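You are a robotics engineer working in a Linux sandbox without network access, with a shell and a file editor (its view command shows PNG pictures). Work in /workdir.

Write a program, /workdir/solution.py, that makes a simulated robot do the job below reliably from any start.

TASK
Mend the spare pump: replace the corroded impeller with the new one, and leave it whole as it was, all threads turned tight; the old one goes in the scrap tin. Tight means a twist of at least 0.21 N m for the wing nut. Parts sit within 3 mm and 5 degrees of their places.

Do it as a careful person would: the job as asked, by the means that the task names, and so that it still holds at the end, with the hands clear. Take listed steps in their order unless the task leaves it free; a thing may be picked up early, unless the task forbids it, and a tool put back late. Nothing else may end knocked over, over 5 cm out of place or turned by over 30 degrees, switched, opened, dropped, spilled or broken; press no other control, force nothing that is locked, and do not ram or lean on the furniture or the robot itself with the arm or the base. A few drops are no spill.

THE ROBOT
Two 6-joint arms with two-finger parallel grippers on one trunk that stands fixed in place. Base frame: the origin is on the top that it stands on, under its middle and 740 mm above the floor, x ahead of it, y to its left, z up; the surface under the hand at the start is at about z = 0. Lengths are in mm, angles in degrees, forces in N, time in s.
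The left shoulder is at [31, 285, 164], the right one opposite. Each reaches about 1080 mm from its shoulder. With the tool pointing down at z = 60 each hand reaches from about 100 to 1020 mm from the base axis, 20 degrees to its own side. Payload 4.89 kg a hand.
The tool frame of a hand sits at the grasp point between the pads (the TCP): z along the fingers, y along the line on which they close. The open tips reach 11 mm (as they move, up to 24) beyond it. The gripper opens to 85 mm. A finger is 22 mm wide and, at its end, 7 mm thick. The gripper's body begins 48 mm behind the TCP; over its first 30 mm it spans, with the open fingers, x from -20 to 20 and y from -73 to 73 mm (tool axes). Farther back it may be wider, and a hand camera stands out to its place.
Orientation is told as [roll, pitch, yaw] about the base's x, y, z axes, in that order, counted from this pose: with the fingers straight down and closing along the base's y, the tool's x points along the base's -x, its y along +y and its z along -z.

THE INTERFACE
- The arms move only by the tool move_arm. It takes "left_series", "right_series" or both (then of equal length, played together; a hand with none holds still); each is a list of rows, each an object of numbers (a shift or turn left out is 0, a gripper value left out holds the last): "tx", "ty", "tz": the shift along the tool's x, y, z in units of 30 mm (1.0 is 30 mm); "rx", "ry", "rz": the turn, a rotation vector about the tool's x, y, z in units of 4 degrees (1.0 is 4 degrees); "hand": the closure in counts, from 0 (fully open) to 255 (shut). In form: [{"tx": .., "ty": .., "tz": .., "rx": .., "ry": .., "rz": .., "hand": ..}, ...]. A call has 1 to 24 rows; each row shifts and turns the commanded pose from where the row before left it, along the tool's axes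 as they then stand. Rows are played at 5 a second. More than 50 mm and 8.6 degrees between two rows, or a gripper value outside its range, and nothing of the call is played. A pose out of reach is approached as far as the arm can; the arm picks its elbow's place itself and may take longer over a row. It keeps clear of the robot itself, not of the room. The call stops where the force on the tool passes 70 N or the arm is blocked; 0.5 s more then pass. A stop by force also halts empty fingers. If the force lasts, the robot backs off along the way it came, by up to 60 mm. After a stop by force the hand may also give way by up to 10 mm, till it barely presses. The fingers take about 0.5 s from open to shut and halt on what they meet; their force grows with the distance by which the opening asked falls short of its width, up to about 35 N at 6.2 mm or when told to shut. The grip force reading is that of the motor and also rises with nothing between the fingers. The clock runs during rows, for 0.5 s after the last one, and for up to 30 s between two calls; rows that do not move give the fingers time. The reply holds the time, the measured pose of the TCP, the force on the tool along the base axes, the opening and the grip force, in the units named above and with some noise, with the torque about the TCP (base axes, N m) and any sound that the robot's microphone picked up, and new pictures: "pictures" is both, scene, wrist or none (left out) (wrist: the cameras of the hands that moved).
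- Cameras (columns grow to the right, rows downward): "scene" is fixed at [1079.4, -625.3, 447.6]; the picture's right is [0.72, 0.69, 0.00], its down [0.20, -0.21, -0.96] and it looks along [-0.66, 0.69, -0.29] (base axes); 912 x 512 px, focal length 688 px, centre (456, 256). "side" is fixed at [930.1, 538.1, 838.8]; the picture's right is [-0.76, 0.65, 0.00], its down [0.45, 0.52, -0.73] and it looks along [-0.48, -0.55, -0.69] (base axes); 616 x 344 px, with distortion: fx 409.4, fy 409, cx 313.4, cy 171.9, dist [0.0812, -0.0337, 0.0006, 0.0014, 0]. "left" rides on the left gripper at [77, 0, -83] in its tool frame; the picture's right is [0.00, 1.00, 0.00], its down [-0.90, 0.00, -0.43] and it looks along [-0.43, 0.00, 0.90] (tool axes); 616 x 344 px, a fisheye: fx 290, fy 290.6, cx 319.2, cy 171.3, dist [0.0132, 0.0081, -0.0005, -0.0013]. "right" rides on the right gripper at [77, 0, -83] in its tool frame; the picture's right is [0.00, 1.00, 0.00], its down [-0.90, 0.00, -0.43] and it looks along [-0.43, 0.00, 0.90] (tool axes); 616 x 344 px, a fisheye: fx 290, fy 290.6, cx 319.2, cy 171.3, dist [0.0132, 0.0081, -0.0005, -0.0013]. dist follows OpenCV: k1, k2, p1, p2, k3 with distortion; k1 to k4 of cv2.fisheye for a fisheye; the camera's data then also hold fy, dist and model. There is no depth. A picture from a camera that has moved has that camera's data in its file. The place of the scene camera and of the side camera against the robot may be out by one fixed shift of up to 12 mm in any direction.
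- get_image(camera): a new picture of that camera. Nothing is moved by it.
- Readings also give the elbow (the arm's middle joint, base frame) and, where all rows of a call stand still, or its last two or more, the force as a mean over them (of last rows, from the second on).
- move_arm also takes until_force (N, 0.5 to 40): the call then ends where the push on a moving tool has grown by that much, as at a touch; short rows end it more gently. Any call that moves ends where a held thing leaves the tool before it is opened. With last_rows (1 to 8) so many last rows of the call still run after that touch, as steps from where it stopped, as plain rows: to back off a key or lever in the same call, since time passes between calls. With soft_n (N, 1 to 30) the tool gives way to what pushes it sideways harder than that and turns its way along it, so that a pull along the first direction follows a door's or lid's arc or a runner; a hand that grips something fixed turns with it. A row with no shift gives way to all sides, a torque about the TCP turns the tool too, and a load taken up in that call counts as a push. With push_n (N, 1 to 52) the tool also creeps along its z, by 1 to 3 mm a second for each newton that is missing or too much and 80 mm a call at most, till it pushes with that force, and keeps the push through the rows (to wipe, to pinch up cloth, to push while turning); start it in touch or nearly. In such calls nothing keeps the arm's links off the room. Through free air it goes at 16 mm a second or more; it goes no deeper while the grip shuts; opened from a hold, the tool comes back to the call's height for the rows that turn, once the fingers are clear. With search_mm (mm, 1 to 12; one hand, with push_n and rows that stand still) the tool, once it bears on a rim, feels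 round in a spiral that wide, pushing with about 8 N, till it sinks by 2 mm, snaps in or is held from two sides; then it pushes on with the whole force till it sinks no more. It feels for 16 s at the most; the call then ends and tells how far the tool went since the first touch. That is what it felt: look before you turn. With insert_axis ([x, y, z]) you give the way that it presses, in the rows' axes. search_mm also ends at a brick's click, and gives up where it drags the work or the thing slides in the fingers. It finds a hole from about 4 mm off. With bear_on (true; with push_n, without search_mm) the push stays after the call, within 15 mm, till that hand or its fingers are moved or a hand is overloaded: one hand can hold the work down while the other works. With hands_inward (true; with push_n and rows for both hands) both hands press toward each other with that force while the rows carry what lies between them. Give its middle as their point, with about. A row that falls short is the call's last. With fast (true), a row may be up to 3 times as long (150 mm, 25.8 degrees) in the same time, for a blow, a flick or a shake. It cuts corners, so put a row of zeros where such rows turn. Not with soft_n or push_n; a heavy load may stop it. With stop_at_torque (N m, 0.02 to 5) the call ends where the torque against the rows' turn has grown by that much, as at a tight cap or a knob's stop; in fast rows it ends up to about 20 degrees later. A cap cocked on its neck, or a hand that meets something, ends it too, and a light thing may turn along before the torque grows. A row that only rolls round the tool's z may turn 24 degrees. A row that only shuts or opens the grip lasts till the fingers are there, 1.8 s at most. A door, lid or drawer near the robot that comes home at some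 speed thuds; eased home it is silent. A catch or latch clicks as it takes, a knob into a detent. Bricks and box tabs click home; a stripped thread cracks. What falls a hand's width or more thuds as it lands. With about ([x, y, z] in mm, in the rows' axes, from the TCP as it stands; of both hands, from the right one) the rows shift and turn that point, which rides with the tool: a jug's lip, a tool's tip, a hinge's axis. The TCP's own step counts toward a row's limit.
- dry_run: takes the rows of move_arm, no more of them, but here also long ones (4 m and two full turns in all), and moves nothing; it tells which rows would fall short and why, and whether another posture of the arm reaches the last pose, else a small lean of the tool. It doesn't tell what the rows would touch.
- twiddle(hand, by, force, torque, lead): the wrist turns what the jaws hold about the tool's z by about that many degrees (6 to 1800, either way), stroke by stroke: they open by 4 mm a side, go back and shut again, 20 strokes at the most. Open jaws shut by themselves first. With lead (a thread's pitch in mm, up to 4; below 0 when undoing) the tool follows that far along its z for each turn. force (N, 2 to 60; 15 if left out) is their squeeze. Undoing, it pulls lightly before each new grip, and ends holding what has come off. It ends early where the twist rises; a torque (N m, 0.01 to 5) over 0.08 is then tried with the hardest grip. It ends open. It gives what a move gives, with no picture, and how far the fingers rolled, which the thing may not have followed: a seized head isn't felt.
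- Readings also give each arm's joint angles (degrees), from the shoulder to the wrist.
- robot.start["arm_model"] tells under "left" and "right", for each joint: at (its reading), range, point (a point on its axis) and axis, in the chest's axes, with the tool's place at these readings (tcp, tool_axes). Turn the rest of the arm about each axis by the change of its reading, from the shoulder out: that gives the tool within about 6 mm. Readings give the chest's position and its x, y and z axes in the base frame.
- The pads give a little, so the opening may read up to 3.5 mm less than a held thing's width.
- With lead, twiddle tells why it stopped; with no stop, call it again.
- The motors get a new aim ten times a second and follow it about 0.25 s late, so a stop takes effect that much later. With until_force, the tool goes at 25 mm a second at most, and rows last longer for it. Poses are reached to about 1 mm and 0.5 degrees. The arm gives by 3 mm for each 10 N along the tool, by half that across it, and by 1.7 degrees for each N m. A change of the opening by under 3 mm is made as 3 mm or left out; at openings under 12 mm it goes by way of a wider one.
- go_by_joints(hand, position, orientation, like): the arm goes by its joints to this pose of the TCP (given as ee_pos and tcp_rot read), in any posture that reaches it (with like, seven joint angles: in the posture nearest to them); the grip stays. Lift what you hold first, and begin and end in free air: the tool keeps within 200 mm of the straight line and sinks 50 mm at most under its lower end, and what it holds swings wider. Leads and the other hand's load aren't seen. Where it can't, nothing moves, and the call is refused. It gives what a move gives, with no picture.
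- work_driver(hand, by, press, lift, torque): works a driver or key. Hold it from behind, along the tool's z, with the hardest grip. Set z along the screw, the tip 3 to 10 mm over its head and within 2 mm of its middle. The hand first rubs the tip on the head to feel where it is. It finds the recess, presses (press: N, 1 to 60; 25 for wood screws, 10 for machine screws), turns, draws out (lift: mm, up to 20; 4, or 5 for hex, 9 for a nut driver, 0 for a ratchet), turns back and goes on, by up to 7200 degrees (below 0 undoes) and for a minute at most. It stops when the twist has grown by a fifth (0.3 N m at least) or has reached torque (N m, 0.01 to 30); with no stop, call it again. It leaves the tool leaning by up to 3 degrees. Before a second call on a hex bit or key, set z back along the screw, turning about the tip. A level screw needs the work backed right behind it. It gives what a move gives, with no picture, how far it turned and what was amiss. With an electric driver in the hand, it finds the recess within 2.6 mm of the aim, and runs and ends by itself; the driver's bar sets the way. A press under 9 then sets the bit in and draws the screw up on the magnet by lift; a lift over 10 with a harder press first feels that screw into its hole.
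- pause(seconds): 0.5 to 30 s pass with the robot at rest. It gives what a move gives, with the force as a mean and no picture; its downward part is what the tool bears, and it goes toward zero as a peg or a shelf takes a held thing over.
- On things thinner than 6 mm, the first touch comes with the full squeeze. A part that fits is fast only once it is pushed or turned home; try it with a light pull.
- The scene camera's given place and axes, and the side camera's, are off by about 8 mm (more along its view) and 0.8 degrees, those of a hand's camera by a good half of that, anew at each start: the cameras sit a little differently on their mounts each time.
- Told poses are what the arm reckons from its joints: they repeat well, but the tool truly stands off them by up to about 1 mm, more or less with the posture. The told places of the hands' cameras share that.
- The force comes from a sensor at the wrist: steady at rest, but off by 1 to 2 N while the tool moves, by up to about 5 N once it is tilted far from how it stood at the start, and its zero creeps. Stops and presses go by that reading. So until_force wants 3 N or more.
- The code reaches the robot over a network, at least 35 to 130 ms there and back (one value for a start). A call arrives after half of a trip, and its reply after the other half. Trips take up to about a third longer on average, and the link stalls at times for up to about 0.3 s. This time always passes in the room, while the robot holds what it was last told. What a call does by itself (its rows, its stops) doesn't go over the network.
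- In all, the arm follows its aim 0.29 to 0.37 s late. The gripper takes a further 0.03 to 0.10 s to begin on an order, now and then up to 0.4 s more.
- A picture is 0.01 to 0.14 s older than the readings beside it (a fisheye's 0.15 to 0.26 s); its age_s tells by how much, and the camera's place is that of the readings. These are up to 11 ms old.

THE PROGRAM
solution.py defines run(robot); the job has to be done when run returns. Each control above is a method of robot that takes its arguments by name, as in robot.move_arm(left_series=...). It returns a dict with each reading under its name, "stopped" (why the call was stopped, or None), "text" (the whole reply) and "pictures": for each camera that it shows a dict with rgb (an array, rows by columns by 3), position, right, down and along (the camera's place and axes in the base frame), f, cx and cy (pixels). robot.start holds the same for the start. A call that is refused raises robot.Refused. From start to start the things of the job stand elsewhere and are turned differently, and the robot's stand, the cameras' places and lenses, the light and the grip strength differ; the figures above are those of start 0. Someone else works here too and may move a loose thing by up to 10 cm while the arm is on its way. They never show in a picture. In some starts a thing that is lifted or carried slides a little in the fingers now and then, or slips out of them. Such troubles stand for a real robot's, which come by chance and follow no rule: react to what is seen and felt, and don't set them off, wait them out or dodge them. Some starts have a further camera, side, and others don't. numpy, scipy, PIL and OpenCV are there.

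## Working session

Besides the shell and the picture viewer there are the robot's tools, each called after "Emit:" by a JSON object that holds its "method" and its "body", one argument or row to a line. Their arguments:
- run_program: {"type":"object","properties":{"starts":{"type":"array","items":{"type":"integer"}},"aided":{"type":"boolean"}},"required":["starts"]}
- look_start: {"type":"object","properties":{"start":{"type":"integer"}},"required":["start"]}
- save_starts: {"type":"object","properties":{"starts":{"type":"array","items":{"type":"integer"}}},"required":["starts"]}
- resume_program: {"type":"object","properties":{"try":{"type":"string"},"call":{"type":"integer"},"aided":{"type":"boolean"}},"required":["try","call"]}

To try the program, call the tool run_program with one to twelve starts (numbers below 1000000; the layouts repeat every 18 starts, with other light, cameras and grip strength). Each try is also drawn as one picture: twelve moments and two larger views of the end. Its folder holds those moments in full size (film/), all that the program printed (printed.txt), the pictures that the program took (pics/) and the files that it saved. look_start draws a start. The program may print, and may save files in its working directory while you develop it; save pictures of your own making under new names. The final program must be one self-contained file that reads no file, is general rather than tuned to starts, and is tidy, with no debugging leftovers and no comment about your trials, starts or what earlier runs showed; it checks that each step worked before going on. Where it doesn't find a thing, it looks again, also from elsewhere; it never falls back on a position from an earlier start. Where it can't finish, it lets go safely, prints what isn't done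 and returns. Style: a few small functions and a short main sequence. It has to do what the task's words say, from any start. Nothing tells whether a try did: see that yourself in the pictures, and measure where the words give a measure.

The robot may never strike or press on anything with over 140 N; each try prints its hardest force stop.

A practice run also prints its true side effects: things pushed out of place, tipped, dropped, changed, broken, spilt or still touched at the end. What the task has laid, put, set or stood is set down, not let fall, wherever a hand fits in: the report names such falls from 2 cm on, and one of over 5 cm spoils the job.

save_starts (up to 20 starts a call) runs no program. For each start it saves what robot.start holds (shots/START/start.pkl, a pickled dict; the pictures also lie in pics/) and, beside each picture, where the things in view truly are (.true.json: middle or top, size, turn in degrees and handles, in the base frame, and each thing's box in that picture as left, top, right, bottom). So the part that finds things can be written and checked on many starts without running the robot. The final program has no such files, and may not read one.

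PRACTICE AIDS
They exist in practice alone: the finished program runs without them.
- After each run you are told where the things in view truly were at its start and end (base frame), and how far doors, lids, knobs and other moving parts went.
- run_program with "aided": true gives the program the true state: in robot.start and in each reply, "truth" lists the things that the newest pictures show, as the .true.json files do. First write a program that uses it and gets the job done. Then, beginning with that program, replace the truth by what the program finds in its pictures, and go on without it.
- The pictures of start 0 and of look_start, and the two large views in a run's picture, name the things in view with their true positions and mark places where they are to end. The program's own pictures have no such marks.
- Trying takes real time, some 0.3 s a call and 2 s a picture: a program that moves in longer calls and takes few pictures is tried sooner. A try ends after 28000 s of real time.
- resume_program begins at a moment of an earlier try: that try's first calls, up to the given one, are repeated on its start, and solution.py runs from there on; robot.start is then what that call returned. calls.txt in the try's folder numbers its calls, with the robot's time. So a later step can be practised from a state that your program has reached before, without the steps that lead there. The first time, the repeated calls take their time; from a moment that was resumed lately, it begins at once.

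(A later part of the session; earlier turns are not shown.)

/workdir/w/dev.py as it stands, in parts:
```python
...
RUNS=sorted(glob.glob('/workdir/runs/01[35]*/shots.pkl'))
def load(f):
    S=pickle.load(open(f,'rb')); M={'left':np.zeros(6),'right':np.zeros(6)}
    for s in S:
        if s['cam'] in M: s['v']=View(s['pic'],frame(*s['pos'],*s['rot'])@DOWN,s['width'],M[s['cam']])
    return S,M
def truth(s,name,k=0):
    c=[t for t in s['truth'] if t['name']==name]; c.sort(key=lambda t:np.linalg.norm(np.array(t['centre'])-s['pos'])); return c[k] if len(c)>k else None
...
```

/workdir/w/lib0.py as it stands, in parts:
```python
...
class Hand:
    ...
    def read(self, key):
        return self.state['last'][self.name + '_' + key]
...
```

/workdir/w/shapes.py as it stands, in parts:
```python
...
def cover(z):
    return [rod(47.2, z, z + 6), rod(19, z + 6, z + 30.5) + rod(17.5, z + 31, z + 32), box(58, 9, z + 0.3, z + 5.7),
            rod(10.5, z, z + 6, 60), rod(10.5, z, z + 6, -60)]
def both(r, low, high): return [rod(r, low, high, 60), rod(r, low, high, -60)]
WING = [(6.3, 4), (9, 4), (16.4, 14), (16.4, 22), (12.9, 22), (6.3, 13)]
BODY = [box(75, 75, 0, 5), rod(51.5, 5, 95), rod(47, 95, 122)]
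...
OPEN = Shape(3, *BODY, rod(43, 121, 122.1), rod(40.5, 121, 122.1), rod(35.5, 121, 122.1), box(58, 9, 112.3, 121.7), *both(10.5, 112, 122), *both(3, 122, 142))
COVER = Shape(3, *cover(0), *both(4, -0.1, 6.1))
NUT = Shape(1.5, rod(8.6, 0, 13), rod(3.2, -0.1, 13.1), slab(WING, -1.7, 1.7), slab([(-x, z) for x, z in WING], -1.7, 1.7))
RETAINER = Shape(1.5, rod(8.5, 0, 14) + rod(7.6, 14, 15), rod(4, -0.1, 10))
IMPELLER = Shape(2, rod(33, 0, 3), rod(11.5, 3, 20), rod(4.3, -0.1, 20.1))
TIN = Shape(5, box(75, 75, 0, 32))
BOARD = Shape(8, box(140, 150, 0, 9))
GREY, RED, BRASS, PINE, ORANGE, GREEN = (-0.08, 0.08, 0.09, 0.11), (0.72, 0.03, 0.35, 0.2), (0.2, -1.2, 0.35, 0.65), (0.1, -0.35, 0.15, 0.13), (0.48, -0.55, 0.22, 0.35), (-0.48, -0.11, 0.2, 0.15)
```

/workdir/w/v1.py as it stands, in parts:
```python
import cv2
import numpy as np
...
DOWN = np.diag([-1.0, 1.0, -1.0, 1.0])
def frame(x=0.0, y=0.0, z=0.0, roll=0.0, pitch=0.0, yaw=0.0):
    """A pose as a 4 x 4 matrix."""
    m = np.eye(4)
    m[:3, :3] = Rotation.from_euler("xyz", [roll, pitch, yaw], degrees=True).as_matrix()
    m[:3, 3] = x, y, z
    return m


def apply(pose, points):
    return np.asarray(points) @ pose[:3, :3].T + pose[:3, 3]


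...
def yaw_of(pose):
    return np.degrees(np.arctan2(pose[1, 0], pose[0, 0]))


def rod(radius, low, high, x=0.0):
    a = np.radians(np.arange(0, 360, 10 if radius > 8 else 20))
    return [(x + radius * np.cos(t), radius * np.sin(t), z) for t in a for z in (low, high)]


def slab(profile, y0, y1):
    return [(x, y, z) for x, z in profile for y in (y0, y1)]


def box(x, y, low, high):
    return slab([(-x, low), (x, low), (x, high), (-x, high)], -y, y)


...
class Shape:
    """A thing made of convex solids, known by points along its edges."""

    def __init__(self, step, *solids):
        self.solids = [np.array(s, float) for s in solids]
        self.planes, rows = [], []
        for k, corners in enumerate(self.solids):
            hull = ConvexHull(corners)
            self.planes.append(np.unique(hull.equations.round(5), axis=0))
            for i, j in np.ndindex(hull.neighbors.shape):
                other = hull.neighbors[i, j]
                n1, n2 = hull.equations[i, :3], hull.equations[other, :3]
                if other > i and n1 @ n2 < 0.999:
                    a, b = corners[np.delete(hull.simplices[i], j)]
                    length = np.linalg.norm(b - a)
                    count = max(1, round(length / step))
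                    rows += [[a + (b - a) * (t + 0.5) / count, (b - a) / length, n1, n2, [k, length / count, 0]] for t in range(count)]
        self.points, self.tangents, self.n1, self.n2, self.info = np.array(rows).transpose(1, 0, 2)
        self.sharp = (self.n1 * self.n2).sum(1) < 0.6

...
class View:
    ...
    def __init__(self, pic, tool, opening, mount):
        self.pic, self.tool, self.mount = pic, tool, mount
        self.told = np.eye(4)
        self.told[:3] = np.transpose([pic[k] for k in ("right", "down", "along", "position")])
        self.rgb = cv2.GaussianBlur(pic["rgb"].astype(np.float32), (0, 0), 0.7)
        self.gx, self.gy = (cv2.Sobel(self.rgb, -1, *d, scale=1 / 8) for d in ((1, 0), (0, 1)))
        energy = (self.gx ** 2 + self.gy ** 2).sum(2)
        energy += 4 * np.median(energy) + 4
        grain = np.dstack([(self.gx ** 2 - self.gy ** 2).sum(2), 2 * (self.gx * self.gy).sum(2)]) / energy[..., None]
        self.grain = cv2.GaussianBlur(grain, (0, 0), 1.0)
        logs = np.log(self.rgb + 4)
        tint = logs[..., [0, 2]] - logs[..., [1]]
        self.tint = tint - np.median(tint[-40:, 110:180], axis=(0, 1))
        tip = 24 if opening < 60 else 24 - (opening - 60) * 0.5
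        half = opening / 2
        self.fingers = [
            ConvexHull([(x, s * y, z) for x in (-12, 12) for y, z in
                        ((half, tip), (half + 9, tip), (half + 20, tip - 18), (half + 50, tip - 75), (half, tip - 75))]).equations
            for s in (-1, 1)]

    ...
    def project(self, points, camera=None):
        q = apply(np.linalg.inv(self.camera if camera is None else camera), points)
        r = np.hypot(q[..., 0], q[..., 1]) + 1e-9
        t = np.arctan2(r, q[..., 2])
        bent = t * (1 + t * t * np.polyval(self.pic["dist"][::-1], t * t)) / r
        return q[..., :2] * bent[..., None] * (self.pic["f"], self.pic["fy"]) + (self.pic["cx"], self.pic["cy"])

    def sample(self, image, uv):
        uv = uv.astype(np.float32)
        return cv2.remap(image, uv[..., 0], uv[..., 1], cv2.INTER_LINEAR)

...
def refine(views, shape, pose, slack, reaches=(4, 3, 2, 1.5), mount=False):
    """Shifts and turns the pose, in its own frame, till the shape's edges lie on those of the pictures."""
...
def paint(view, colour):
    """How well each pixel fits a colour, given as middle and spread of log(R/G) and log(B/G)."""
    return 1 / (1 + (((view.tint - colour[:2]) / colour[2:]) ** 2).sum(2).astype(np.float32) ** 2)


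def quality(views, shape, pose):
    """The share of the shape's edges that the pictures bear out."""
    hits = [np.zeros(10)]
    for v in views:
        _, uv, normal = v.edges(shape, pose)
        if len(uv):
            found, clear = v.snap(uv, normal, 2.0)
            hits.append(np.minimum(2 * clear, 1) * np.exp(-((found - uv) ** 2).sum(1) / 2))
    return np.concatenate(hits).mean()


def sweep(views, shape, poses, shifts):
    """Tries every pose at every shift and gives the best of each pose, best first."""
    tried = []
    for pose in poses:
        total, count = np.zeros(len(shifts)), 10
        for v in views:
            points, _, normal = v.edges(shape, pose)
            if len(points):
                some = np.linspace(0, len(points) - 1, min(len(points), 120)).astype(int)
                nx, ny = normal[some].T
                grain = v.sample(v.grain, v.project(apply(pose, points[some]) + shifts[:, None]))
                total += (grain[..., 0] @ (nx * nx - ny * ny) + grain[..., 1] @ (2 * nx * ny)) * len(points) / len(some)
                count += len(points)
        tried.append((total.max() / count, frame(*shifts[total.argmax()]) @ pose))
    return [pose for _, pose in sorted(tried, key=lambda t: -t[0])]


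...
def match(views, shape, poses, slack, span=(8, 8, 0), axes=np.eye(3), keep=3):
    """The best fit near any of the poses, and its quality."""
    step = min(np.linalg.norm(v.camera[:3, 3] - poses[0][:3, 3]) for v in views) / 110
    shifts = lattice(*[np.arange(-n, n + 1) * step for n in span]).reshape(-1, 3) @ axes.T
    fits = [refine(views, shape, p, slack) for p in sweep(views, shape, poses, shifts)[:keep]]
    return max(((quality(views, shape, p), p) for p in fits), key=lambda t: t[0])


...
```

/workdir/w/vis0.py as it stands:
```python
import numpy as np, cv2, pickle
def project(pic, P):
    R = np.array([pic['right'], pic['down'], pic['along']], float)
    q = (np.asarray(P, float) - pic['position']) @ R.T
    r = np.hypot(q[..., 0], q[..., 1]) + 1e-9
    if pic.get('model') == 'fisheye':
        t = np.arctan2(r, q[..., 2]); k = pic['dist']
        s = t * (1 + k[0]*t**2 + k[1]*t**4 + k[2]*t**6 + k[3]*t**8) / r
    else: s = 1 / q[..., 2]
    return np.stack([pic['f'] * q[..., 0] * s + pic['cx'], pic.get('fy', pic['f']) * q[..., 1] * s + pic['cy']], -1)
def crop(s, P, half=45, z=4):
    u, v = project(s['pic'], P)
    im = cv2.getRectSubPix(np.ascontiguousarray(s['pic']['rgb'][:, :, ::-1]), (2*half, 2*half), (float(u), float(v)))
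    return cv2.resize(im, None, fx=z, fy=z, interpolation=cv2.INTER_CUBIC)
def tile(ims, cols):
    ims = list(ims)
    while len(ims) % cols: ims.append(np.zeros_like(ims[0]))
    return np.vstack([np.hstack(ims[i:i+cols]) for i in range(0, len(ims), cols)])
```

View /workdir/w/s.png

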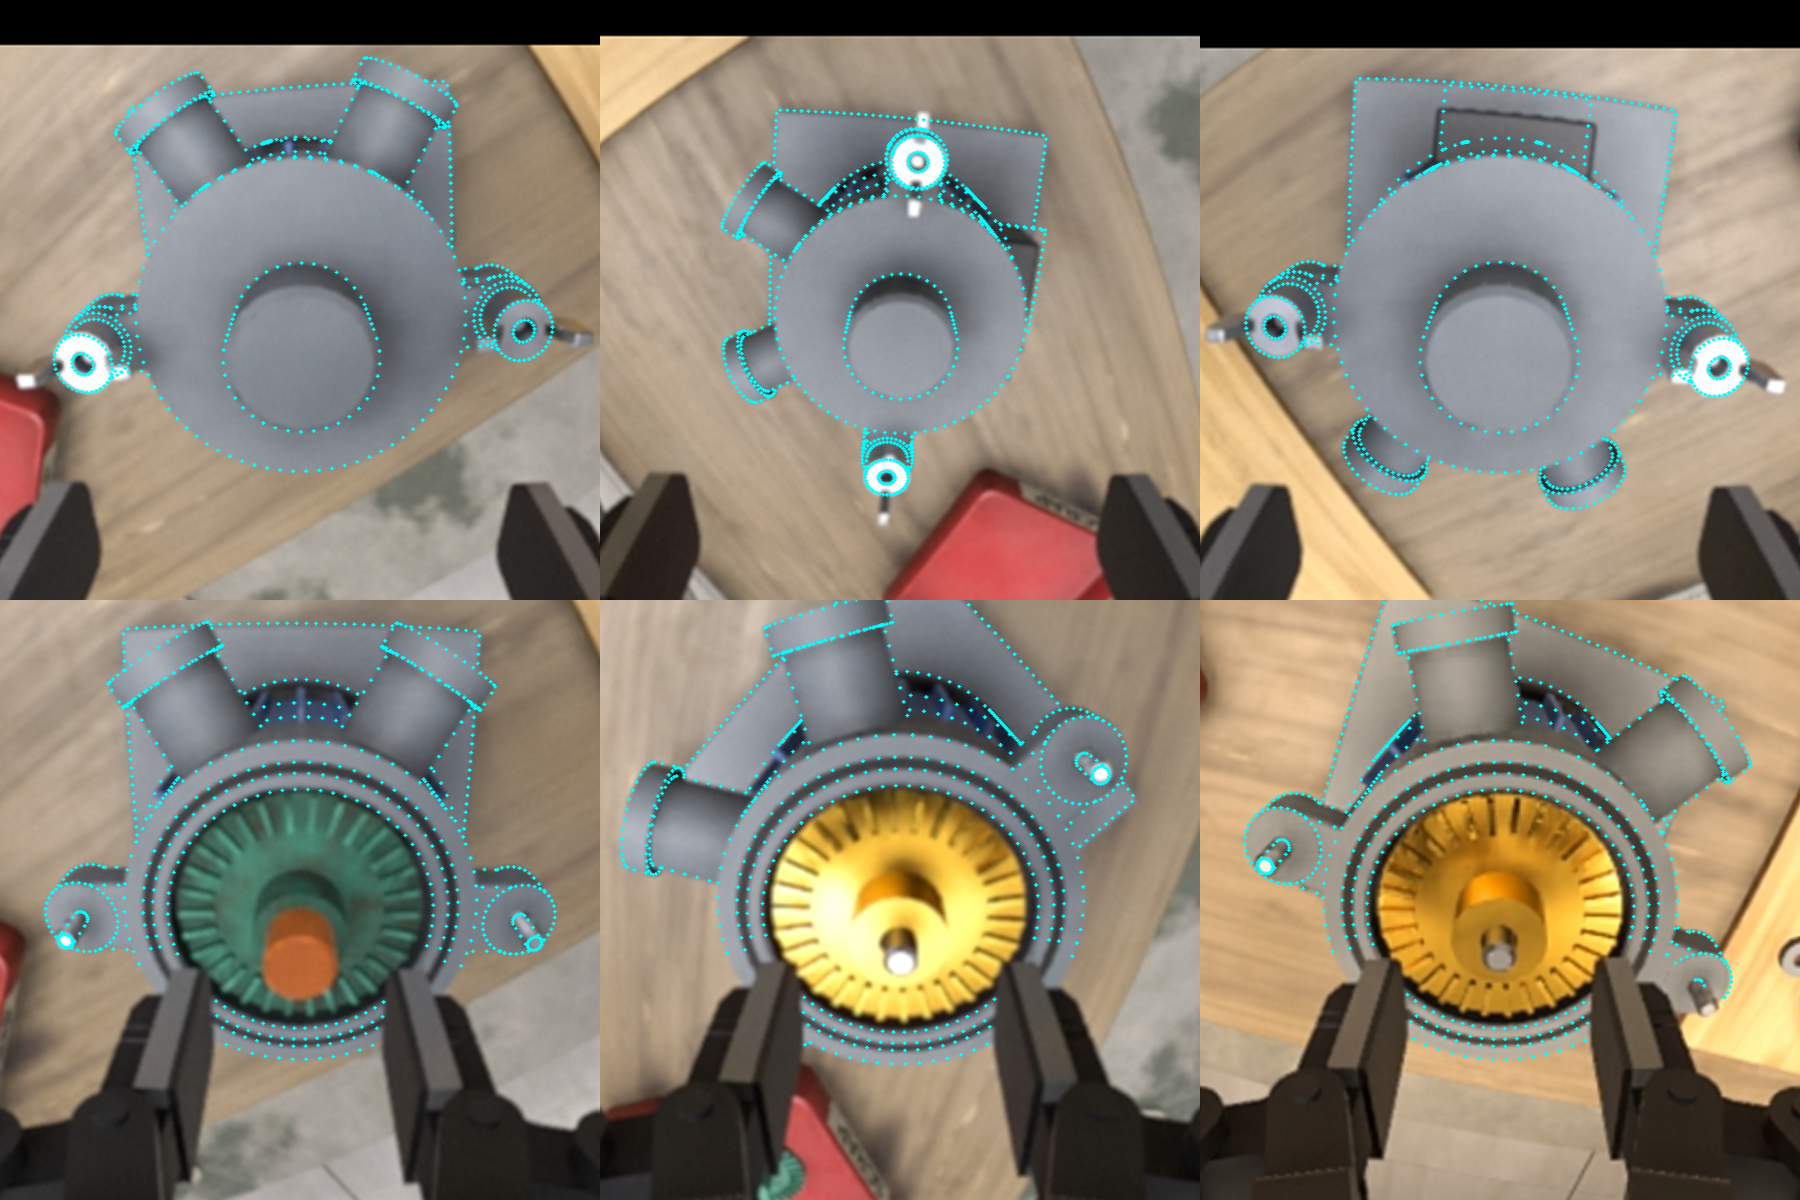

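```bash
cd /workdir/w; python3 - <<'E'
s=open('shapes.py').read()
a=s.index('BODY =');b=s.index('COVER =')
s=s[:a]+'''PORTS = [apply(frame(z=97, pitch=90, yaw=yaw), rod(*size)) for yaw in (60, 120) for size in ((13.5, 40, 70), (16, 70, 78))]
BODY = [box(75, 75, 0, 4), rod(51.5, 4, 83), rod(47.2, 83, 122), *PORTS, slab([(-30, 25), (30, 25), (30, 62), (-30, 62)], -61, -45),
        box(58, 9.7, 109.3, 121.7), *both(10.5, 109, 122)]
CLOSED = Shape(4, *BODY, *cover(122), *both(8.6, 128, 141), *both(3.2, 128, 141.1))
BARE = Shape(4, *BODY, *cover(122), *both(2.4, 128, 135), *both(4, 122, 128.1))
OPEN = Shape(4, *BODY, rod(42.1, 121, 122.1), rod(39.4, 121, 122.1), rod(35.4, 121, 122.1), *both(2.4, 122, 135))
'''+s[b:]
s=s.replace("rod(33, 0, 3), rod(11.5, 3, 20), rod(4.3","rod(33.2, 0, 3), rod(12, 3, 20), rod(4.4").replace("(16.4, 14), (16.4, 22), (12.9, 22)","(16.8, 13), (16.2, 22), (12.6, 22)").replace("rod(8.6, 0, 13), rod(3.2","rod(8.5, 0, 13), rod(3.2").replace("*both(4, -0.1","*both(3.9, -0.1")
open('shapes.py','w').write(s)
E
cat > c.py <<'E'
from dev import *
from shapes import *
import time
MO=pickle.load(open('mounts.pkl','rb'))
SH={'wing nut':(NUT,11,26.5,0),'pump cover':(COVER,16,37,90),'shaft retainer':(RETAINER,7.5,25,0),'new impeller':(IMPELLER,10,31,0),'corroded impeller':(IMPELLER,10,31,0)}
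for f in RUNS:
    S,M=load(f); M['left'][:]=MO[f]['left']; print(f); 
    views=[s['v'] for s in S if s['tag']=='pump']; t=truth(S[5],'pump motor')
    p=refine(views,CLOSED,frame(*truth(S[5],'pump cover')['centre'][:2],0,yaw=t['yaw']),[3,3,0,0,0,3])
    for i,s in enumerate(S):
        if 'held' not in s['tag'] or s['cam']!='left': continue
        name=s['tag'].split('held ')[1]; sh,mid,h,a=SH[name]; v=s['v']; t=truth(s,name)
        if t is None or np.linalg.norm(np.array(t['centre'])-s['pos'])>40: continue
        nom=v.tool@frame(z=h-mid)@DOWN
        t0=time.time()
        sc,q=match([v],sh,[nom@frame(pitch=b)@frame(z=-mid,yaw=a) for b in range(-48,49,6)],[3,0.5,3,1,8,5] if a==0 else [0.5,3,3,8,1,5],span=(12,0,12),axes=v.tool[:3,:3])
        rel=np.linalg.inv(v.tool)@q; c=apply(rel,[0,0,mid]); tr=apply(np.linalg.inv(v.tool),t['centre'])
        print(f"  {s['tag'][:22]:22s} q {sc:.2f} c {c.round(1)} true {tr.round(1)} pitch {np.degrees(np.arctan2(rel[0,2],-rel[2,2])):.1f} true {t['tilt']} {time.time()-t0:.1f}s")
E
python3 c.py > out.txt; grep -c . out.txt; awk '/start(17|11|3)\//{p=1} /start(1|12|15|2)\//{p=0} p' out.txt | sed 's/ held//; s/  */ /g'
```

```text
141
/workdir/runs/013_start17/shots.pkl
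 off wing nut q 0.45 c [11.7 0.2 4.8] true [ 1.7 0.9 15.4] pitch 41.6 true 0 0.5s
 lay wing nut q 0.63 c [ 5.1 0. 11.3] true [ 0.7 -0.8 15.4] pitch -3.7 true 0 0.5s
 off wing nut q 0.50 c [14.8 -0.4 30.6] true [ 1.1 0.2 15.7] pitch -4.4 true 0 0.4s
 lay wing nut q 0.62 c [ 4.9 0.3 10.8] true [-0.4 -0.9 16.7] pitch -3.7 true 0 0.5s
 gripped pump cove q 0.60 c [-0.8 -0.1 21. ] true [ 0.1 -0.2 21.6] pitch 0.1 true 0 0.5s
 lifted pump cover q 0.69 c [-0.6 0. 21.1] true [-0.6 -0.3 21.7] pitch -0.0 true 0 0.5s
 lay pump cover q 0.75 c [-1.1 0.1 21.4] true [-0.7 -0.9 21.4] pitch -0.0 true 0 0.5s
 gripped shaft ret q 0.57 c [-10.5 -0. 15.7] true [-0.2 -0.4 16.9] pitch -18.6 true 0 0.3s
 lifted shaft reta q 0.72 c [-2.3 -0.1 17.5] true [-1. -0.9 17.3] pitch 1.1 true 0 0.3s
 lay shaft retaine q 0.65 c [-2.9 -0.2 18.6] true [-1. -1. 16.8] pitch -5.3 true 0 0.3s
 gripped new impel q 0.70 c [-0.4 0. 21.3] true [-0.3 -1.1 21.9] pitch 1.4 true 0 0.5s
 lifted new impell q 0.67 c [-0.2 -0.1 21. ] true [-0.6 -1.1 22. ] pitch 1.2 true 0 0.4s
 insert new impell q 0.71 c [-0.2 0.1 21.7] true [-0. -1.1 22.6] pitch 1.4 true 0 0.4s
 gripped shaft ret q 0.49 c [-13.9 0.1 3.5] true [ 0.7 -0.2 17.2] pitch -2.2 true 0 0.3s
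 lifted shaft reta q 0.65 c [-1.4 0.2 19.4] true [ 0.6 -0.3 17.9] pitch -5.3 true 0 0.3s
 insert shaft reta q 0.63 c [-1. 0.1 19.1] true [ 0.8 -1. 18. ] pitch -0.6 true 0 0.3s
 gripped pump cove q 0.77 c [ 0.6 -0. 20.5] true [ 1. -0.9 20.7] pitch -0.1 true 0 0.5s
 lifted pump cover q 0.77 c [ 0.5 -0. 20.6] true [ 1.5 -0.9 20.4] pitch -0.0 true 0 0.5s
 insert pump cover q 0.69 c [ 0.5 -0.1 20.7] true [ 0.5 -0.5 20.7] pitch 0.2 true 0 0.5s
 gripped wing nut q 0.67 c [5.8 0.3 9.8] true [ 0.3 -1.2 15.5] pitch -4.4 true 0 0.5s
 lifted wing nut q 0.66 c [5.3 0.3 9.6] true [ 0.3 -1. 15.3] pitch -4.2 true 0 0.4s
 insert wing nut q 0.46 c [-14.9 0.1 8.8] true [ 1.7 0.6 15.8] pitch -5.4 true 1 0.4s
 gripped wing nut q 0.62 c [ 5. 0.1 15.4] true [ 4.9 -1.1 15.4] pitch 2.1 true 1 0.5s
 lifted wing nut q 0.60 c [ 4.7 -0.1 15.6] true [ 4.5 -1.2 15.4] pitch 1.9 true 1 0.5s
 insert wing nut q 0.45 c [-1.3 0. 23.6] true [ 5.4 1. 15.4] pitch 11.5 true 1 0.5s
/workdir/runs/015_start11/shots.pkl
 off wing nut q 0.39 c [-15.1 -0.9 9. ] true [ 0.2 -0.3 16.3] pitch -6.4 true 1 0.4s
 lay wing nut q 0.39 c [-14.9 -0.3 7. ] true [-0.6 -0.6 15.9] pitch 0.7 true 1 0.4s
 off wing nut q 0.63 c [ 0.1 -0.3 17.5] true [-0.3 -0.4 16.8] pitch 3.3 true 0 0.4s
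 lay wing nut q 0.58 c [ 0.2 -0. 18. ] true [-0.9 -0.2 16.5] pitch 0.2 true 0 0.4s
 gripped pump cove q 0.65 c [ 0.5 0.1 21.1] true [ 0.1 -0.2 21.3] pitch 0.6 true 0 0.3s
 lifted pump cover q 0.68 c [ 0.6 -0. 21.2] true [-0.3 -0.1 21.4] pitch 0.5 true 0 0.3s
 lay pump cover q 0.80 c [ 0.8 -0.2 21. ] true [ 0.8 0.4 21.8] pitch 0.4 true 0 0.4s
 gripped shaft ret q 0.53 c [-3.6 -0.1 8.8] true [-0.4 -0.4 17.4] pitch -40.5 true 0 0.3s
 lifted shaft reta q 0.49 c [-14.4 -0.1 1. ] true [-0.4 -0.3 18.3] pitch -1.4 true 0 0.3s
 lay shaft retaine q 0.54 c [16.9 -0. -2.7] true [ 5.6 0.4 28.8] pitch 13.2 true 36 0.3s
 gripped new impel q 0.66 c [ 0.5 -0.1 20.2] true [ 0. 0. 20.7] pitch 0.9 true 0 0.4s
 lifted new impell q 0.69 c [ 0.3 -0.2 20.2] true [-0.4 -0. 20.6] pitch 1.0 true 0 0.4s
 insert new impell q 0.69 c [ 0.5 -0.1 20.8] true [-0.1 0.5 21.4] pitch 0.9 true 0 0.4s
 gripped shaft ret q 0.46 c [12. 0.2 0.9] true [-0.2 0.3 14.2] pitch 11.2 true 93 0.3s
 lifted shaft reta q 0.56 c [ 6.5 -0.7 5.3] true [-0.4 0.4 13.3] pitch 45.8 true 93 0.3s
 insert shaft reta q 0.49 c [ 9.9 -0.2 -0.3] true [-0.1 0.5 13.9] pitch 40.6 true 93 0.3s
 gripped pump cove q 0.81 c [-0.4 0.1 20.7] true [-0.5 0.4 21.2] pitch 0.3 true 0 0.5s
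 lifted pump cover q 0.81 c [-0.3 -0.1 20.6] true [-1. 0.3 20.7] pitch 0.0 true 0 0.5s
/workdir/runs/015_start3/shots.pkl
 off wing nut q 0.55 c [-0.5 0.1 17.6] true [-0.4 -0.1 16.1] pitch 4.0 true 0 0.4s
 lay wing nut q 0.51 c [-0.6 -0.4 17.8] true [ 0. 0.1 15.4] pitch 4.9 true 0 0.3s
 off wing nut q 0.51 c [ 2.9 -0.1 13.4] true [-0.9 -0.1 17.1] pitch -1.5 true 0 0.3s
 lay wing nut q 0.46 c [17.2 -0.4 -5. ] true [-0.4 -0.2 17.2] pitch -17.4 true 0 0.4s
 gripped pump cove q 0.61 c [ 0.1 -0.2 20.6] true [-0.7 0.4 20.7] pitch 0.2 true 0 0.5s
 lifted pump cover q 0.67 c [ 0.1 -0.1 20.1] true [-0.9 0.5 20.7] pitch 0.1 true 0 0.5s
 lay pump cover q 0.76 c [ 0.3 -0.5 20.7] true [ 0.1 0.1 21.2] pitch -0.1 true 0 0.4s
 gripped shaft ret q 0.66 c [-19. 0.2 34.6] true [-0. 1.1 16.8] pitch 42.3 true 0 0.2s
 lifted shaft reta q 0.64 c [-0.3 -0.3 17.9] true [ 0.1 1.1 16.8] pitch -3.1 true 0 0.2s
 lay shaft retaine q 0.41 c [-10.1 -0.7 -4.1] true [-0.2 0.2 16.7] pitch 5.4 true 0 0.3s
 gripped new impel q 0.62 c [ 0.8 -0.1 20.1] true [-0.3 0.4 20.6] pitch 1.4 true 0 0.3s
 lifted new impell q 0.67 c [ 0.5 0.1 20.3] true [ 0.1 0.4 21. ] pitch 1.1 true 0 0.3s
 insert new impell q 0.64 c [ 0.5 -0.6 20.5] true [-0.5 0.2 20.9] pitch 1.2 true 0 0.3s
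 gripped shaft ret q 0.60 c [-0.3 -0.4 18.3] true [-0.9 0.8 17.4] pitch -7.6 true 0 0.2s
 lifted shaft reta q 0.61 c [17.3 -0.2 -1.7] true [-1. 0.1 17.3] pitch 8.1 true 1 0.2s
 insert shaft reta q 0.45 c [11.1 0. 4.4] true [-0.8 0.5 17.8] pitch 24.1 true 1 0.2s
 gripped pump cove q 0.76 c [ 1.6 -0.3 21.5] true [ 1.1 0.3 21.7] pitch -0.1 true 0 0.4s
 lifted pump cover q 0.75 c [ 1.6 -0.5 21.6] true [ 0.6 0.7 21.6] pitch -0.1 true 0 0.4s
 insert pump cover q 0.69 c [ 1.7 -0.5 21.7] true [ 1.6 0.4 21.4] pitch 0.1 true 0 0.5s
 gripped wing nut q 0.56 c [-5.5 0.2 23.7] true [ 0.4 -0.5 15. ] pitch 16.2 true 1 0.4s
 lifted wing nut q 0.45 c [17.2 -0.1 -4.5] true [ 0.5 -0.6 15.5] pitch -22.2 true 1 0.4s
 insert wing nut q 0.46 c [-14.9 0.1 8.7] true [ 0.9 -0.4 15.4] pitch -12.9 true 1 0.4s
 gripped wing nut q 0.55 c [ 2.6 0.2 14.6] true [ 0.4 -0.7 16. ] pitch 0.7 true 0 0.4s
 lifted wing nut q 0.48 c [16.3 -0.4 -3.1] true [ 0.5 -0.7 16.3] pitch -13.3 true 0 0.4s
 insert wing nut q 0.59 c [-3.3 0.3 19.8] true [ 1. -0.5 15.8] pitch 51.2 true 0 0.4s
```

```bash
cd /workdir/w; cat > e.py <<'E'
from dev import *
ims=[]
for f in RUNS:
    S=pickle.load(open(f,'rb'))
    for name in ('wing nut','shaft retainer'):
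        c=[s for s in S if s['tag'] in ('off held '+name,'lay held '+name,'insert held '+name,'lifted held '+name)]
        for s in (c[:2]+c[-1:] if name=='wing nut' else c[1:2]):
            im=s['pic']['rgb'][170:290,274:374,::-1].astype(np.float32)
            ims.append(cv2.resize(((im/255)**0.55*255).astype(np.uint8),None,fx=2.3,fy=2.3,interpolation=cv2.INTER_CUBIC))
cv2.imwrite('s.png',tile(ims,8))
E
python3 e.py
```

```text
(no output)
```

View /workdir/w/s.png

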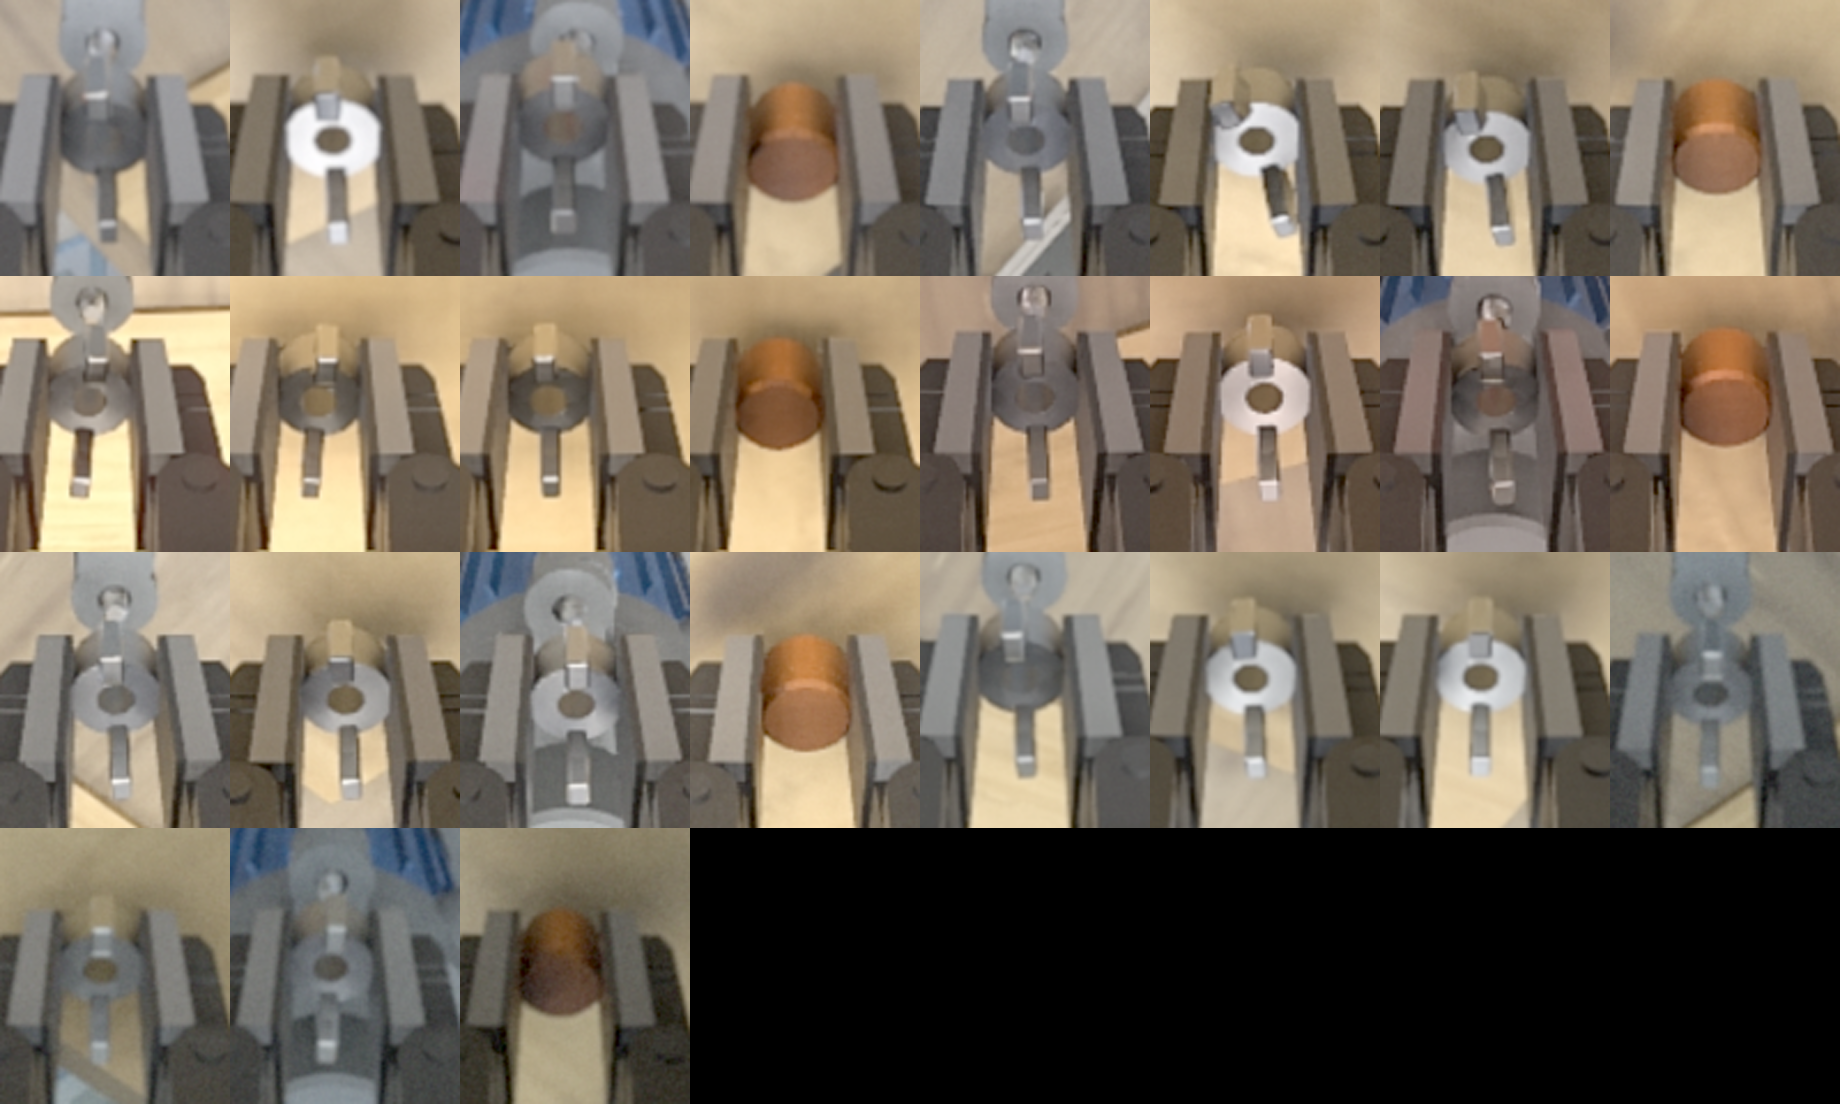

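```bash
cd /workdir/w; python3 - <<'E'
s=open('v1.py').read()
a=s.index("        self.gx, self.gy =");b=s.index("        energy = ")
s=s[:a]+'''        root = np.sqrt(self.rgb + 10) * 24
        root = 2 * root - root.mean(2, keepdims=True)
        self.gx, self.gy = (cv2.Sobel(root, -1, *d, scale=1 / 8) for d in ((1, 0), (0, 1)))
'''+s[b:]
s=s.replace("half = opening / 2","half = opening / 2 - 1")
s=s.replace("def __init__(self, step, *solids):","def __init__(self, step, colour, *solids):\n        self.colour = colour")
s=s.replace("hits.append(np.minimum(2 * clear, 1) * np.exp(-((found - uv) ** 2).sum(1) / 2))","hits.append(np.minimum(2 * clear, 1) * np.exp(-((found - uv) ** 2).sum(1) / 2) * v.sample(v.favour(shape.colour), uv[None])[0])")
s=s.replace("hits = [np.zeros(10)]","hits = [np.zeros(20)]").replace("np.zeros(len(shifts)), 10","np.zeros(len(shifts)), 20")
s=s.replace("grain = v.sample(v.grain, v.project(apply(pose, points[some]) + shifts[:, None]))","uv = v.project(apply(pose, points[some]) + shifts[:, None])\n                grain = v.sample(v.grain, uv) * v.sample(v.favour(shape.colour), uv)[..., None]")
s=s.replace('''    def sample(self''','''    @functools.cache
    def favour(self, colour):
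        """Full weight for edges beside the colour, half for others."""
        return 0.5 + 0.5 * cv2.dilate(cv2.blur(paint(self, colour), (3, 3)), np.ones((7, 7)))

    def sample(self''').replace("import cv2","import functools\n\nimport cv2")
open('v1.py','w').write(s)
s=open('shapes.py').read()
L=s.strip().split('\n'); col=L.pop(); L.insert(1,col+'\nANY = (0, 0, 9, 9)'); s='\n'.join(L)+'\n'
import re
for n,c in dict(CLOSED='GREY',BARE='GREY',OPEN='GREY',COVER='GREY',NUT='ANY',RETAINER='ORANGE',IMPELLER='BRASS',TIN='RED',BOARD='PINE').items(): s=re.sub(rf'(?m)^{n} = Shape\(([\d.]+), ',rf'{n} = Shape(\1, {c}, ',s)
s=s.replace("rod(8.5, 0, 14) + rod(7.6, 14, 15)","rod(8.4, 0, 14.4)")
s+="OLD = Shape(2, GREEN, *IMPELLER.solids)\n"
open('shapes.py','w').write(s)
E
cat > c.py <<'E'
from dev import *
from shapes import *
import time
MO=pickle.load(open('mounts.pkl','rb'))
SH={'wing nut':(NUT,11,26.5,0),'shaft retainer':(RETAINER,7.5,25,0)}
for f in RUNS:
    S,M=load(f); M['left'][:]=MO[f]['left']; print(f); 
    for i,s in enumerate(S):
        if 'held' not in s['tag'] or s['cam']!='left' or 'gripped' in s['tag']: continue
        name=s['tag'].split('held ')[1]
        if name not in SH: continue
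        sh,mid,h,a=SH[name]; v=s['v']; t=truth(s,name)
        if t is None or np.linalg.norm(np.array(t['centre'])-s['pos'])>40: continue
        tr=apply(np.linalg.inv(v.tool),t['centre'])
        nom=v.tool@frame(z=tr[2] if t['tilt']<5 else h-mid)@DOWN
        yaws=range(-24,25,8) if sh is NUT else [0]
        s0,q0=match([v],sh,[nom@frame(z=-mid,yaw=a) for a in yaws],[3,0.5,0,0,0,8],span=(8,0,0),axes=v.tool[:3,:3])
        far=max(match([v],sh,[nom@frame(x=x,z=-z,pitch=b)@frame(z=-mid,yaw=a) for a in yaws],[0.5,0.5,0,0,0,8],span=(1,0,0),axes=v.tool[:3,:3],keep=1)[0] for x,z,b in((4,0,0),(-4,0,0),(0,6,20),(0,6,-20),(5,10,30)))
        sc,q=match([v],sh,[nom@frame(z=-5,pitch=b)@frame(z=-mid,yaw=yaw_of(np.linalg.inv(nom)@q0)) for b in range(-48,49,6)],[2,0.5,2,1,8,5],span=(10,0,7),axes=v.tool[:3,:3])
        c0=apply(np.linalg.inv(v.tool)@q0,[0,0,mid]); rel=np.linalg.inv(v.tool)@q; c=apply(rel,[0,0,mid])
        print(f"  {s['tag'][:14]:14s} true {tr[[0,2]].round(1)} {t['tilt']} | q0 {s0:.2f} dx {c0[0]-tr[0]:.1f} off {far:.2f} | q {sc:.2f} {(c-tr)[[0,2]].round(0)} pitch {np.degrees(np.arctan2(rel[0,2],-rel[2,2])):.0f}")
E
python3 c.py | sed 's/ held//; s/  */ /g'
```

```text
/workdir/runs/013_start17/shots.pkl
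 off wing true [ 1.7 15.4] 0 | q0 0.43 dx -0.3 off 0.43 | q 0.48 [ 2. -3.] pitch -5
 lay wing true [ 0.7 15.4] 0 | q0 0.53 dx 1.2 off 0.53 | q 0.61 [ 5. -4.] pitch -3
 off wing true [ 1.1 15.7] 0 | q0 0.40 dx -0.2 off 0.31 | q 0.44 [-3. 4.] pitch 1
 lay wing true [-0.4 16.7] 0 | q0 0.46 dx 0.8 off 0.32 | q 0.56 [ 1. -0.] pitch 4
 lifted sh true [-1. 17.3] 0 | q0 0.56 dx -0.8 off 0.54 | q 0.57 [-1. 1.] pitch 1
 lay shaft true [-1. 16.8] 0 | q0 0.46 dx -0.2 off 0.46 | q 0.54 [-3. 3.] pitch -7
 lifted sh true [ 0.6 17.9] 0 | q0 0.35 dx -0.4 off 0.35 | q 0.52 [0. 4.] pitch 30
 insert sh true [ 0.8 18. ] 0 | q0 0.32 dx -0.8 off 0.36 | q 0.42 [-3. 3.] pitch -6
 lifted wi true [ 0.3 15.3] 0 | q0 0.54 dx 0.5 off 0.34 | q 0.64 [ 5. -6.] pitch -3
 insert wi true [ 1.7 15.8] 1 | q0 0.41 dx -0.2 off 0.37 | q 0.49 [ 3. -4.] pitch -4
 lifted wi true [ 4.5 15.4] 1 | q0 0.58 dx 0.3 off 0.58 | q 0.58 [ 0. -0.] pitch 3
 insert wi true [ 5.4 15.4] 1 | q0 0.48 dx -0.4 off 0.48 | q 0.48 [-1. 0.] pitch 3
/workdir/runs/015_start1/shots.pkl
 off wing true [ 1.5 16. ] 0 | q0 0.52 dx 0.1 off 0.31 | q 0.43 [-1. 2.] pitch 39
 lay wing true [ 1.6 15.3] 0 | q0 0.45 dx 0.2 off 0.28 | q 0.47 [-1. 1.] pitch 3
 off wing true [-0.7 16.2] 0 | q0 0.57 dx 0.4 off 0.28 | q 0.54 [ 3. -3.] pitch -2
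 lay wing true [-0.9 15.7] 0 | q0 0.54 dx 0.0 off 0.35 | q 0.59 [-2. 2.] pitch 2
 lifted sh true [ 0. 17.1] 0 | q0 0.61 dx -0.1 off 0.58 | q 0.62 [-0. 0.] pitch 1
 lay shaft true [ 1. 17.2] 0 | q0 0.58 dx -0.7 off 0.27 | q 0.60 [-1. 0.] pitch 1
/workdir/runs/015_start11/shots.pkl
 off wing true [ 0.2 16.3] 1 | q0 0.50 dx 0.6 off 0.51 | q 0.55 [-2. 4.] pitch 4
 lay wing true [-0.6 15.9] 1 | q0 0.58 dx 1.5 off 0.42 | q 0.60 [-2. 4.] pitch 2
 off wing true [-0.3 16.8] 0 | q0 0.52 dx 1.0 off 0.52 | q 0.57 [0. 1.] pitch 3
 lay wing true [-0.9 16.5] 0 | q0 0.55 dx 2.4 off 0.55 | q 0.59 [ 5. -3.] pitch -5
 lifted sh true [-0.4 18.3] 0 | q0 0.48 dx 0.3 off 0.27 | q 0.55 [-2. 10.] pitch 30
 lay shaft true [ 5.6 28.8] 36 | q0 0.48 dx -5.6 off 0.26 | q 0.54 [-8. -8.] pitch -7
 lifted sh true [-0.4 13.3] 93 | q0 0.23 dx -2.5 off 0.23 | q 0.53 [-11. 22.] pitch 31
 insert sh true [-0.1 13.9] 93 | q0 0.25 dx -2.3 off 0.22 | q 0.37 [-11. 22.] pitch 31
/workdir/runs/015_start12/shots.pkl
 off wing true [ 0.7 16. ] 0 | q0 0.57 dx 0.6 off 0.52 | q 0.58 [-1. 2.] pitch 0
 lay wing true [ 1.5 16.2] 0 | q0 0.58 dx -0.9 off 0.22 | q 0.63 [ 4. -6.] pitch -6
 off wing true [-1.6 16.9] 0 | q0 0.54 dx 1.4 off 0.35 | q 0.54 [1. 1.] pitch 3
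 lay wing true [-0.5 17.2] 0 | q0 0.59 dx -0.2 off 0.59 | q 0.65 [-0. 0.] pitch 4
 lifted sh true [ 0.8 16.5] 0 | q0 0.53 dx 0.2 off 0.53 | q 0.53 [-0. 0.] pitch 0
 lay shaft true [ 1.4 16.3] 0 | q0 0.54 dx -0.1 off 0.54 | q 0.55 [-2. 2.] pitch -7
 lifted sh true [-0.6 18.7] 1 | q0 0.58 dx -0.1 off 0.58 | q 0.59 [-0. 0.] pitch 1
 insert sh true [-0.2 19.2] 1 | q0 0.53 dx -0.5 off 0.53 | q 0.53 [-0. -0.] pitch 0
 lifted wi true [-0.4 15.9] 1 | q0 0.55 dx -1.1 off 0.54 | q 0.62 [ 3. -5.] pitch -4
 insert wi true [-2. 15.5] 1 | q0 0.55 dx 1.2 off 0.49 | q 0.58 [1. 0.] pitch 6
 lifted wi true [ 0.4 15.7] 2 | q0 0.55 dx -0.4 off 0.36 | q 0.66 [-1. 1.] pitch 4
 insert wi true [ 0.1 16.2] 2 | q0 0.54 dx 0.0 off 0.34 | q 0.55 [ 0. -0.] pitch 7
/workdir/runs/015_start15/shots.pkl
 off wing true [ 1.1 15.6] 0 | q0 0.57 dx 0.7 off 0.56 | q 0.61 [ 3. -2.] pitch -1
 lay wing true [ 0.7 16.2] 0 | q0 0.56 dx 0.8 off 0.40 | q 0.63 [ 5. -5.] pitch -5
 off wing true [ 0. 16.6] 0 | q0 0.60 dx 0.6 off 0.38 | q 0.63 [ 3. -2.] pitch -0
 lay wing true [-0.2 16.7] 0 | q0 0.57 dx 0.6 off 0.31 | q 0.59 [-1. 2.] pitch 3
 lifted sh true [-0. 17.3] 0 | q0 0.59 dx 1.0 off 0.60 | q 0.62 [-0. 1.] pitch 1
 lay shaft true [ 0.3 17.4] 0 | q0 0.54 dx 0.5 off 0.54 | q 0.56 [0. 0.] pitch 1
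 lifted sh true [ 1.1 18.4] 0 | q0 0.54 dx -0.6 off 0.54 | q 0.56 [-1. 1.] pitch 1
 insert sh true [ 0.6 18.7] 0 | q0 0.46 dx -0.0 off 0.46 | q 0.51 [-1. 1.] pitch 2
 lifted wi true [-0.4 15.3] 3 | q0 0.58 dx 0.5 off 0.32 | q 0.59 [ 4. -4.] pitch -3
 insert wi true [-0. 15.2] 3 | q0 0.56 dx 0.1 off 0.37 | q 0.65 [-1. 1.] pitch 5
 lifted wi true [ 0.8 15.5] 1 | q0 0.57 dx 0.2 off 0.57 | q 0.51 [ 0. -0.] pitch 1
 insert wi true [-0.3 16. ] 0 | q0 0.59 dx 0.5 off 0.37 | q 0.61 [ 1. -0.] pitch 6
/workdir/runs/015_start2/shots.pkl
 off wing true [ 0.9 16.5] 0 | q0 0.49 dx -0.3 off 0.49 | q 0.50 [-4. 4.] pitch -2
 lay wing true [ 0.7 16.4] 0 | q0 0.58 dx 0.1 off 0.27 | q 0.65 [ 4. -5.] pitch -4
 off wing true [-0.3 16.7] 0 | q0 0.48 dx 0.6 off 0.30 | q 0.51 [-0. 1.] pitch 4
 lay wing true [-0.3 16.5] 0 | q0 0.54 dx 1.0 off 0.32 | q 0.56 [-0. 2.] pitch 2
/workdir/runs/015_start3/shots.pkl
 off wing true [-0.4 16.1] 0 | q0 0.56 dx 1.2 off 0.56 | q 0.60 [ 5. -5.] pitch -5
 lay wing true [ 0. 15.4] 0 | q0 0.56 dx 1.4 off 0.52 | q 0.59 [ 4. -3.] pitch -4
 off wing true [-0.9 17.1] 0 | q0 0.53 dx 0.8 off 0.28 | q 0.52 [-0. 2.] pitch 4
 lay wing true [-0.4 17.2] 0 | q0 0.55 dx 0.2 off 0.31 | q 0.57 [ 3. -3.] pitch -1
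 lifted sh true [ 0.1 16.8] 0 | q0 0.45 dx 0.9 off 0.45 | q 0.48 [-4. 13.] pitch 32
 lay shaft true [-0.2 16.7] 0 | q0 0.31 dx 0.8 off 0.30 | q 0.51 [-4. 13.] pitch 30
 lifted sh true [-1. 17.3] 1 | q0 0.45 dx 1.6 off 0.46 | q 0.56 [-0. 2.] pitch 1
 insert sh true [-0.8 17.8] 1 | q0 0.41 dx 1.2 off 0.42 | q 0.48 [-13. 12.] pitch 42
 lifted wi true [ 0.5 15.5] 1 | q0 0.56 dx 1.3 off 0.57 | q 0.54 [ 5. -5.] pitch -4
 insert wi true [ 0.9 15.4] 1 | q0 0.53 dx 0.9 off 0.52 | q 0.54 [-2. 4.] pitch 3
 lifted wi true [ 0.5 16.3] 0 | q0 0.46 dx 0.8 off 0.46 | q 0.48 [-3. 5.] pitch 8
 insert wi true [ 1. 15.8] 0 | q0 0.48 dx 0.8 off 0.48 | q 0.52 [-6. 7.] pitch 30
```

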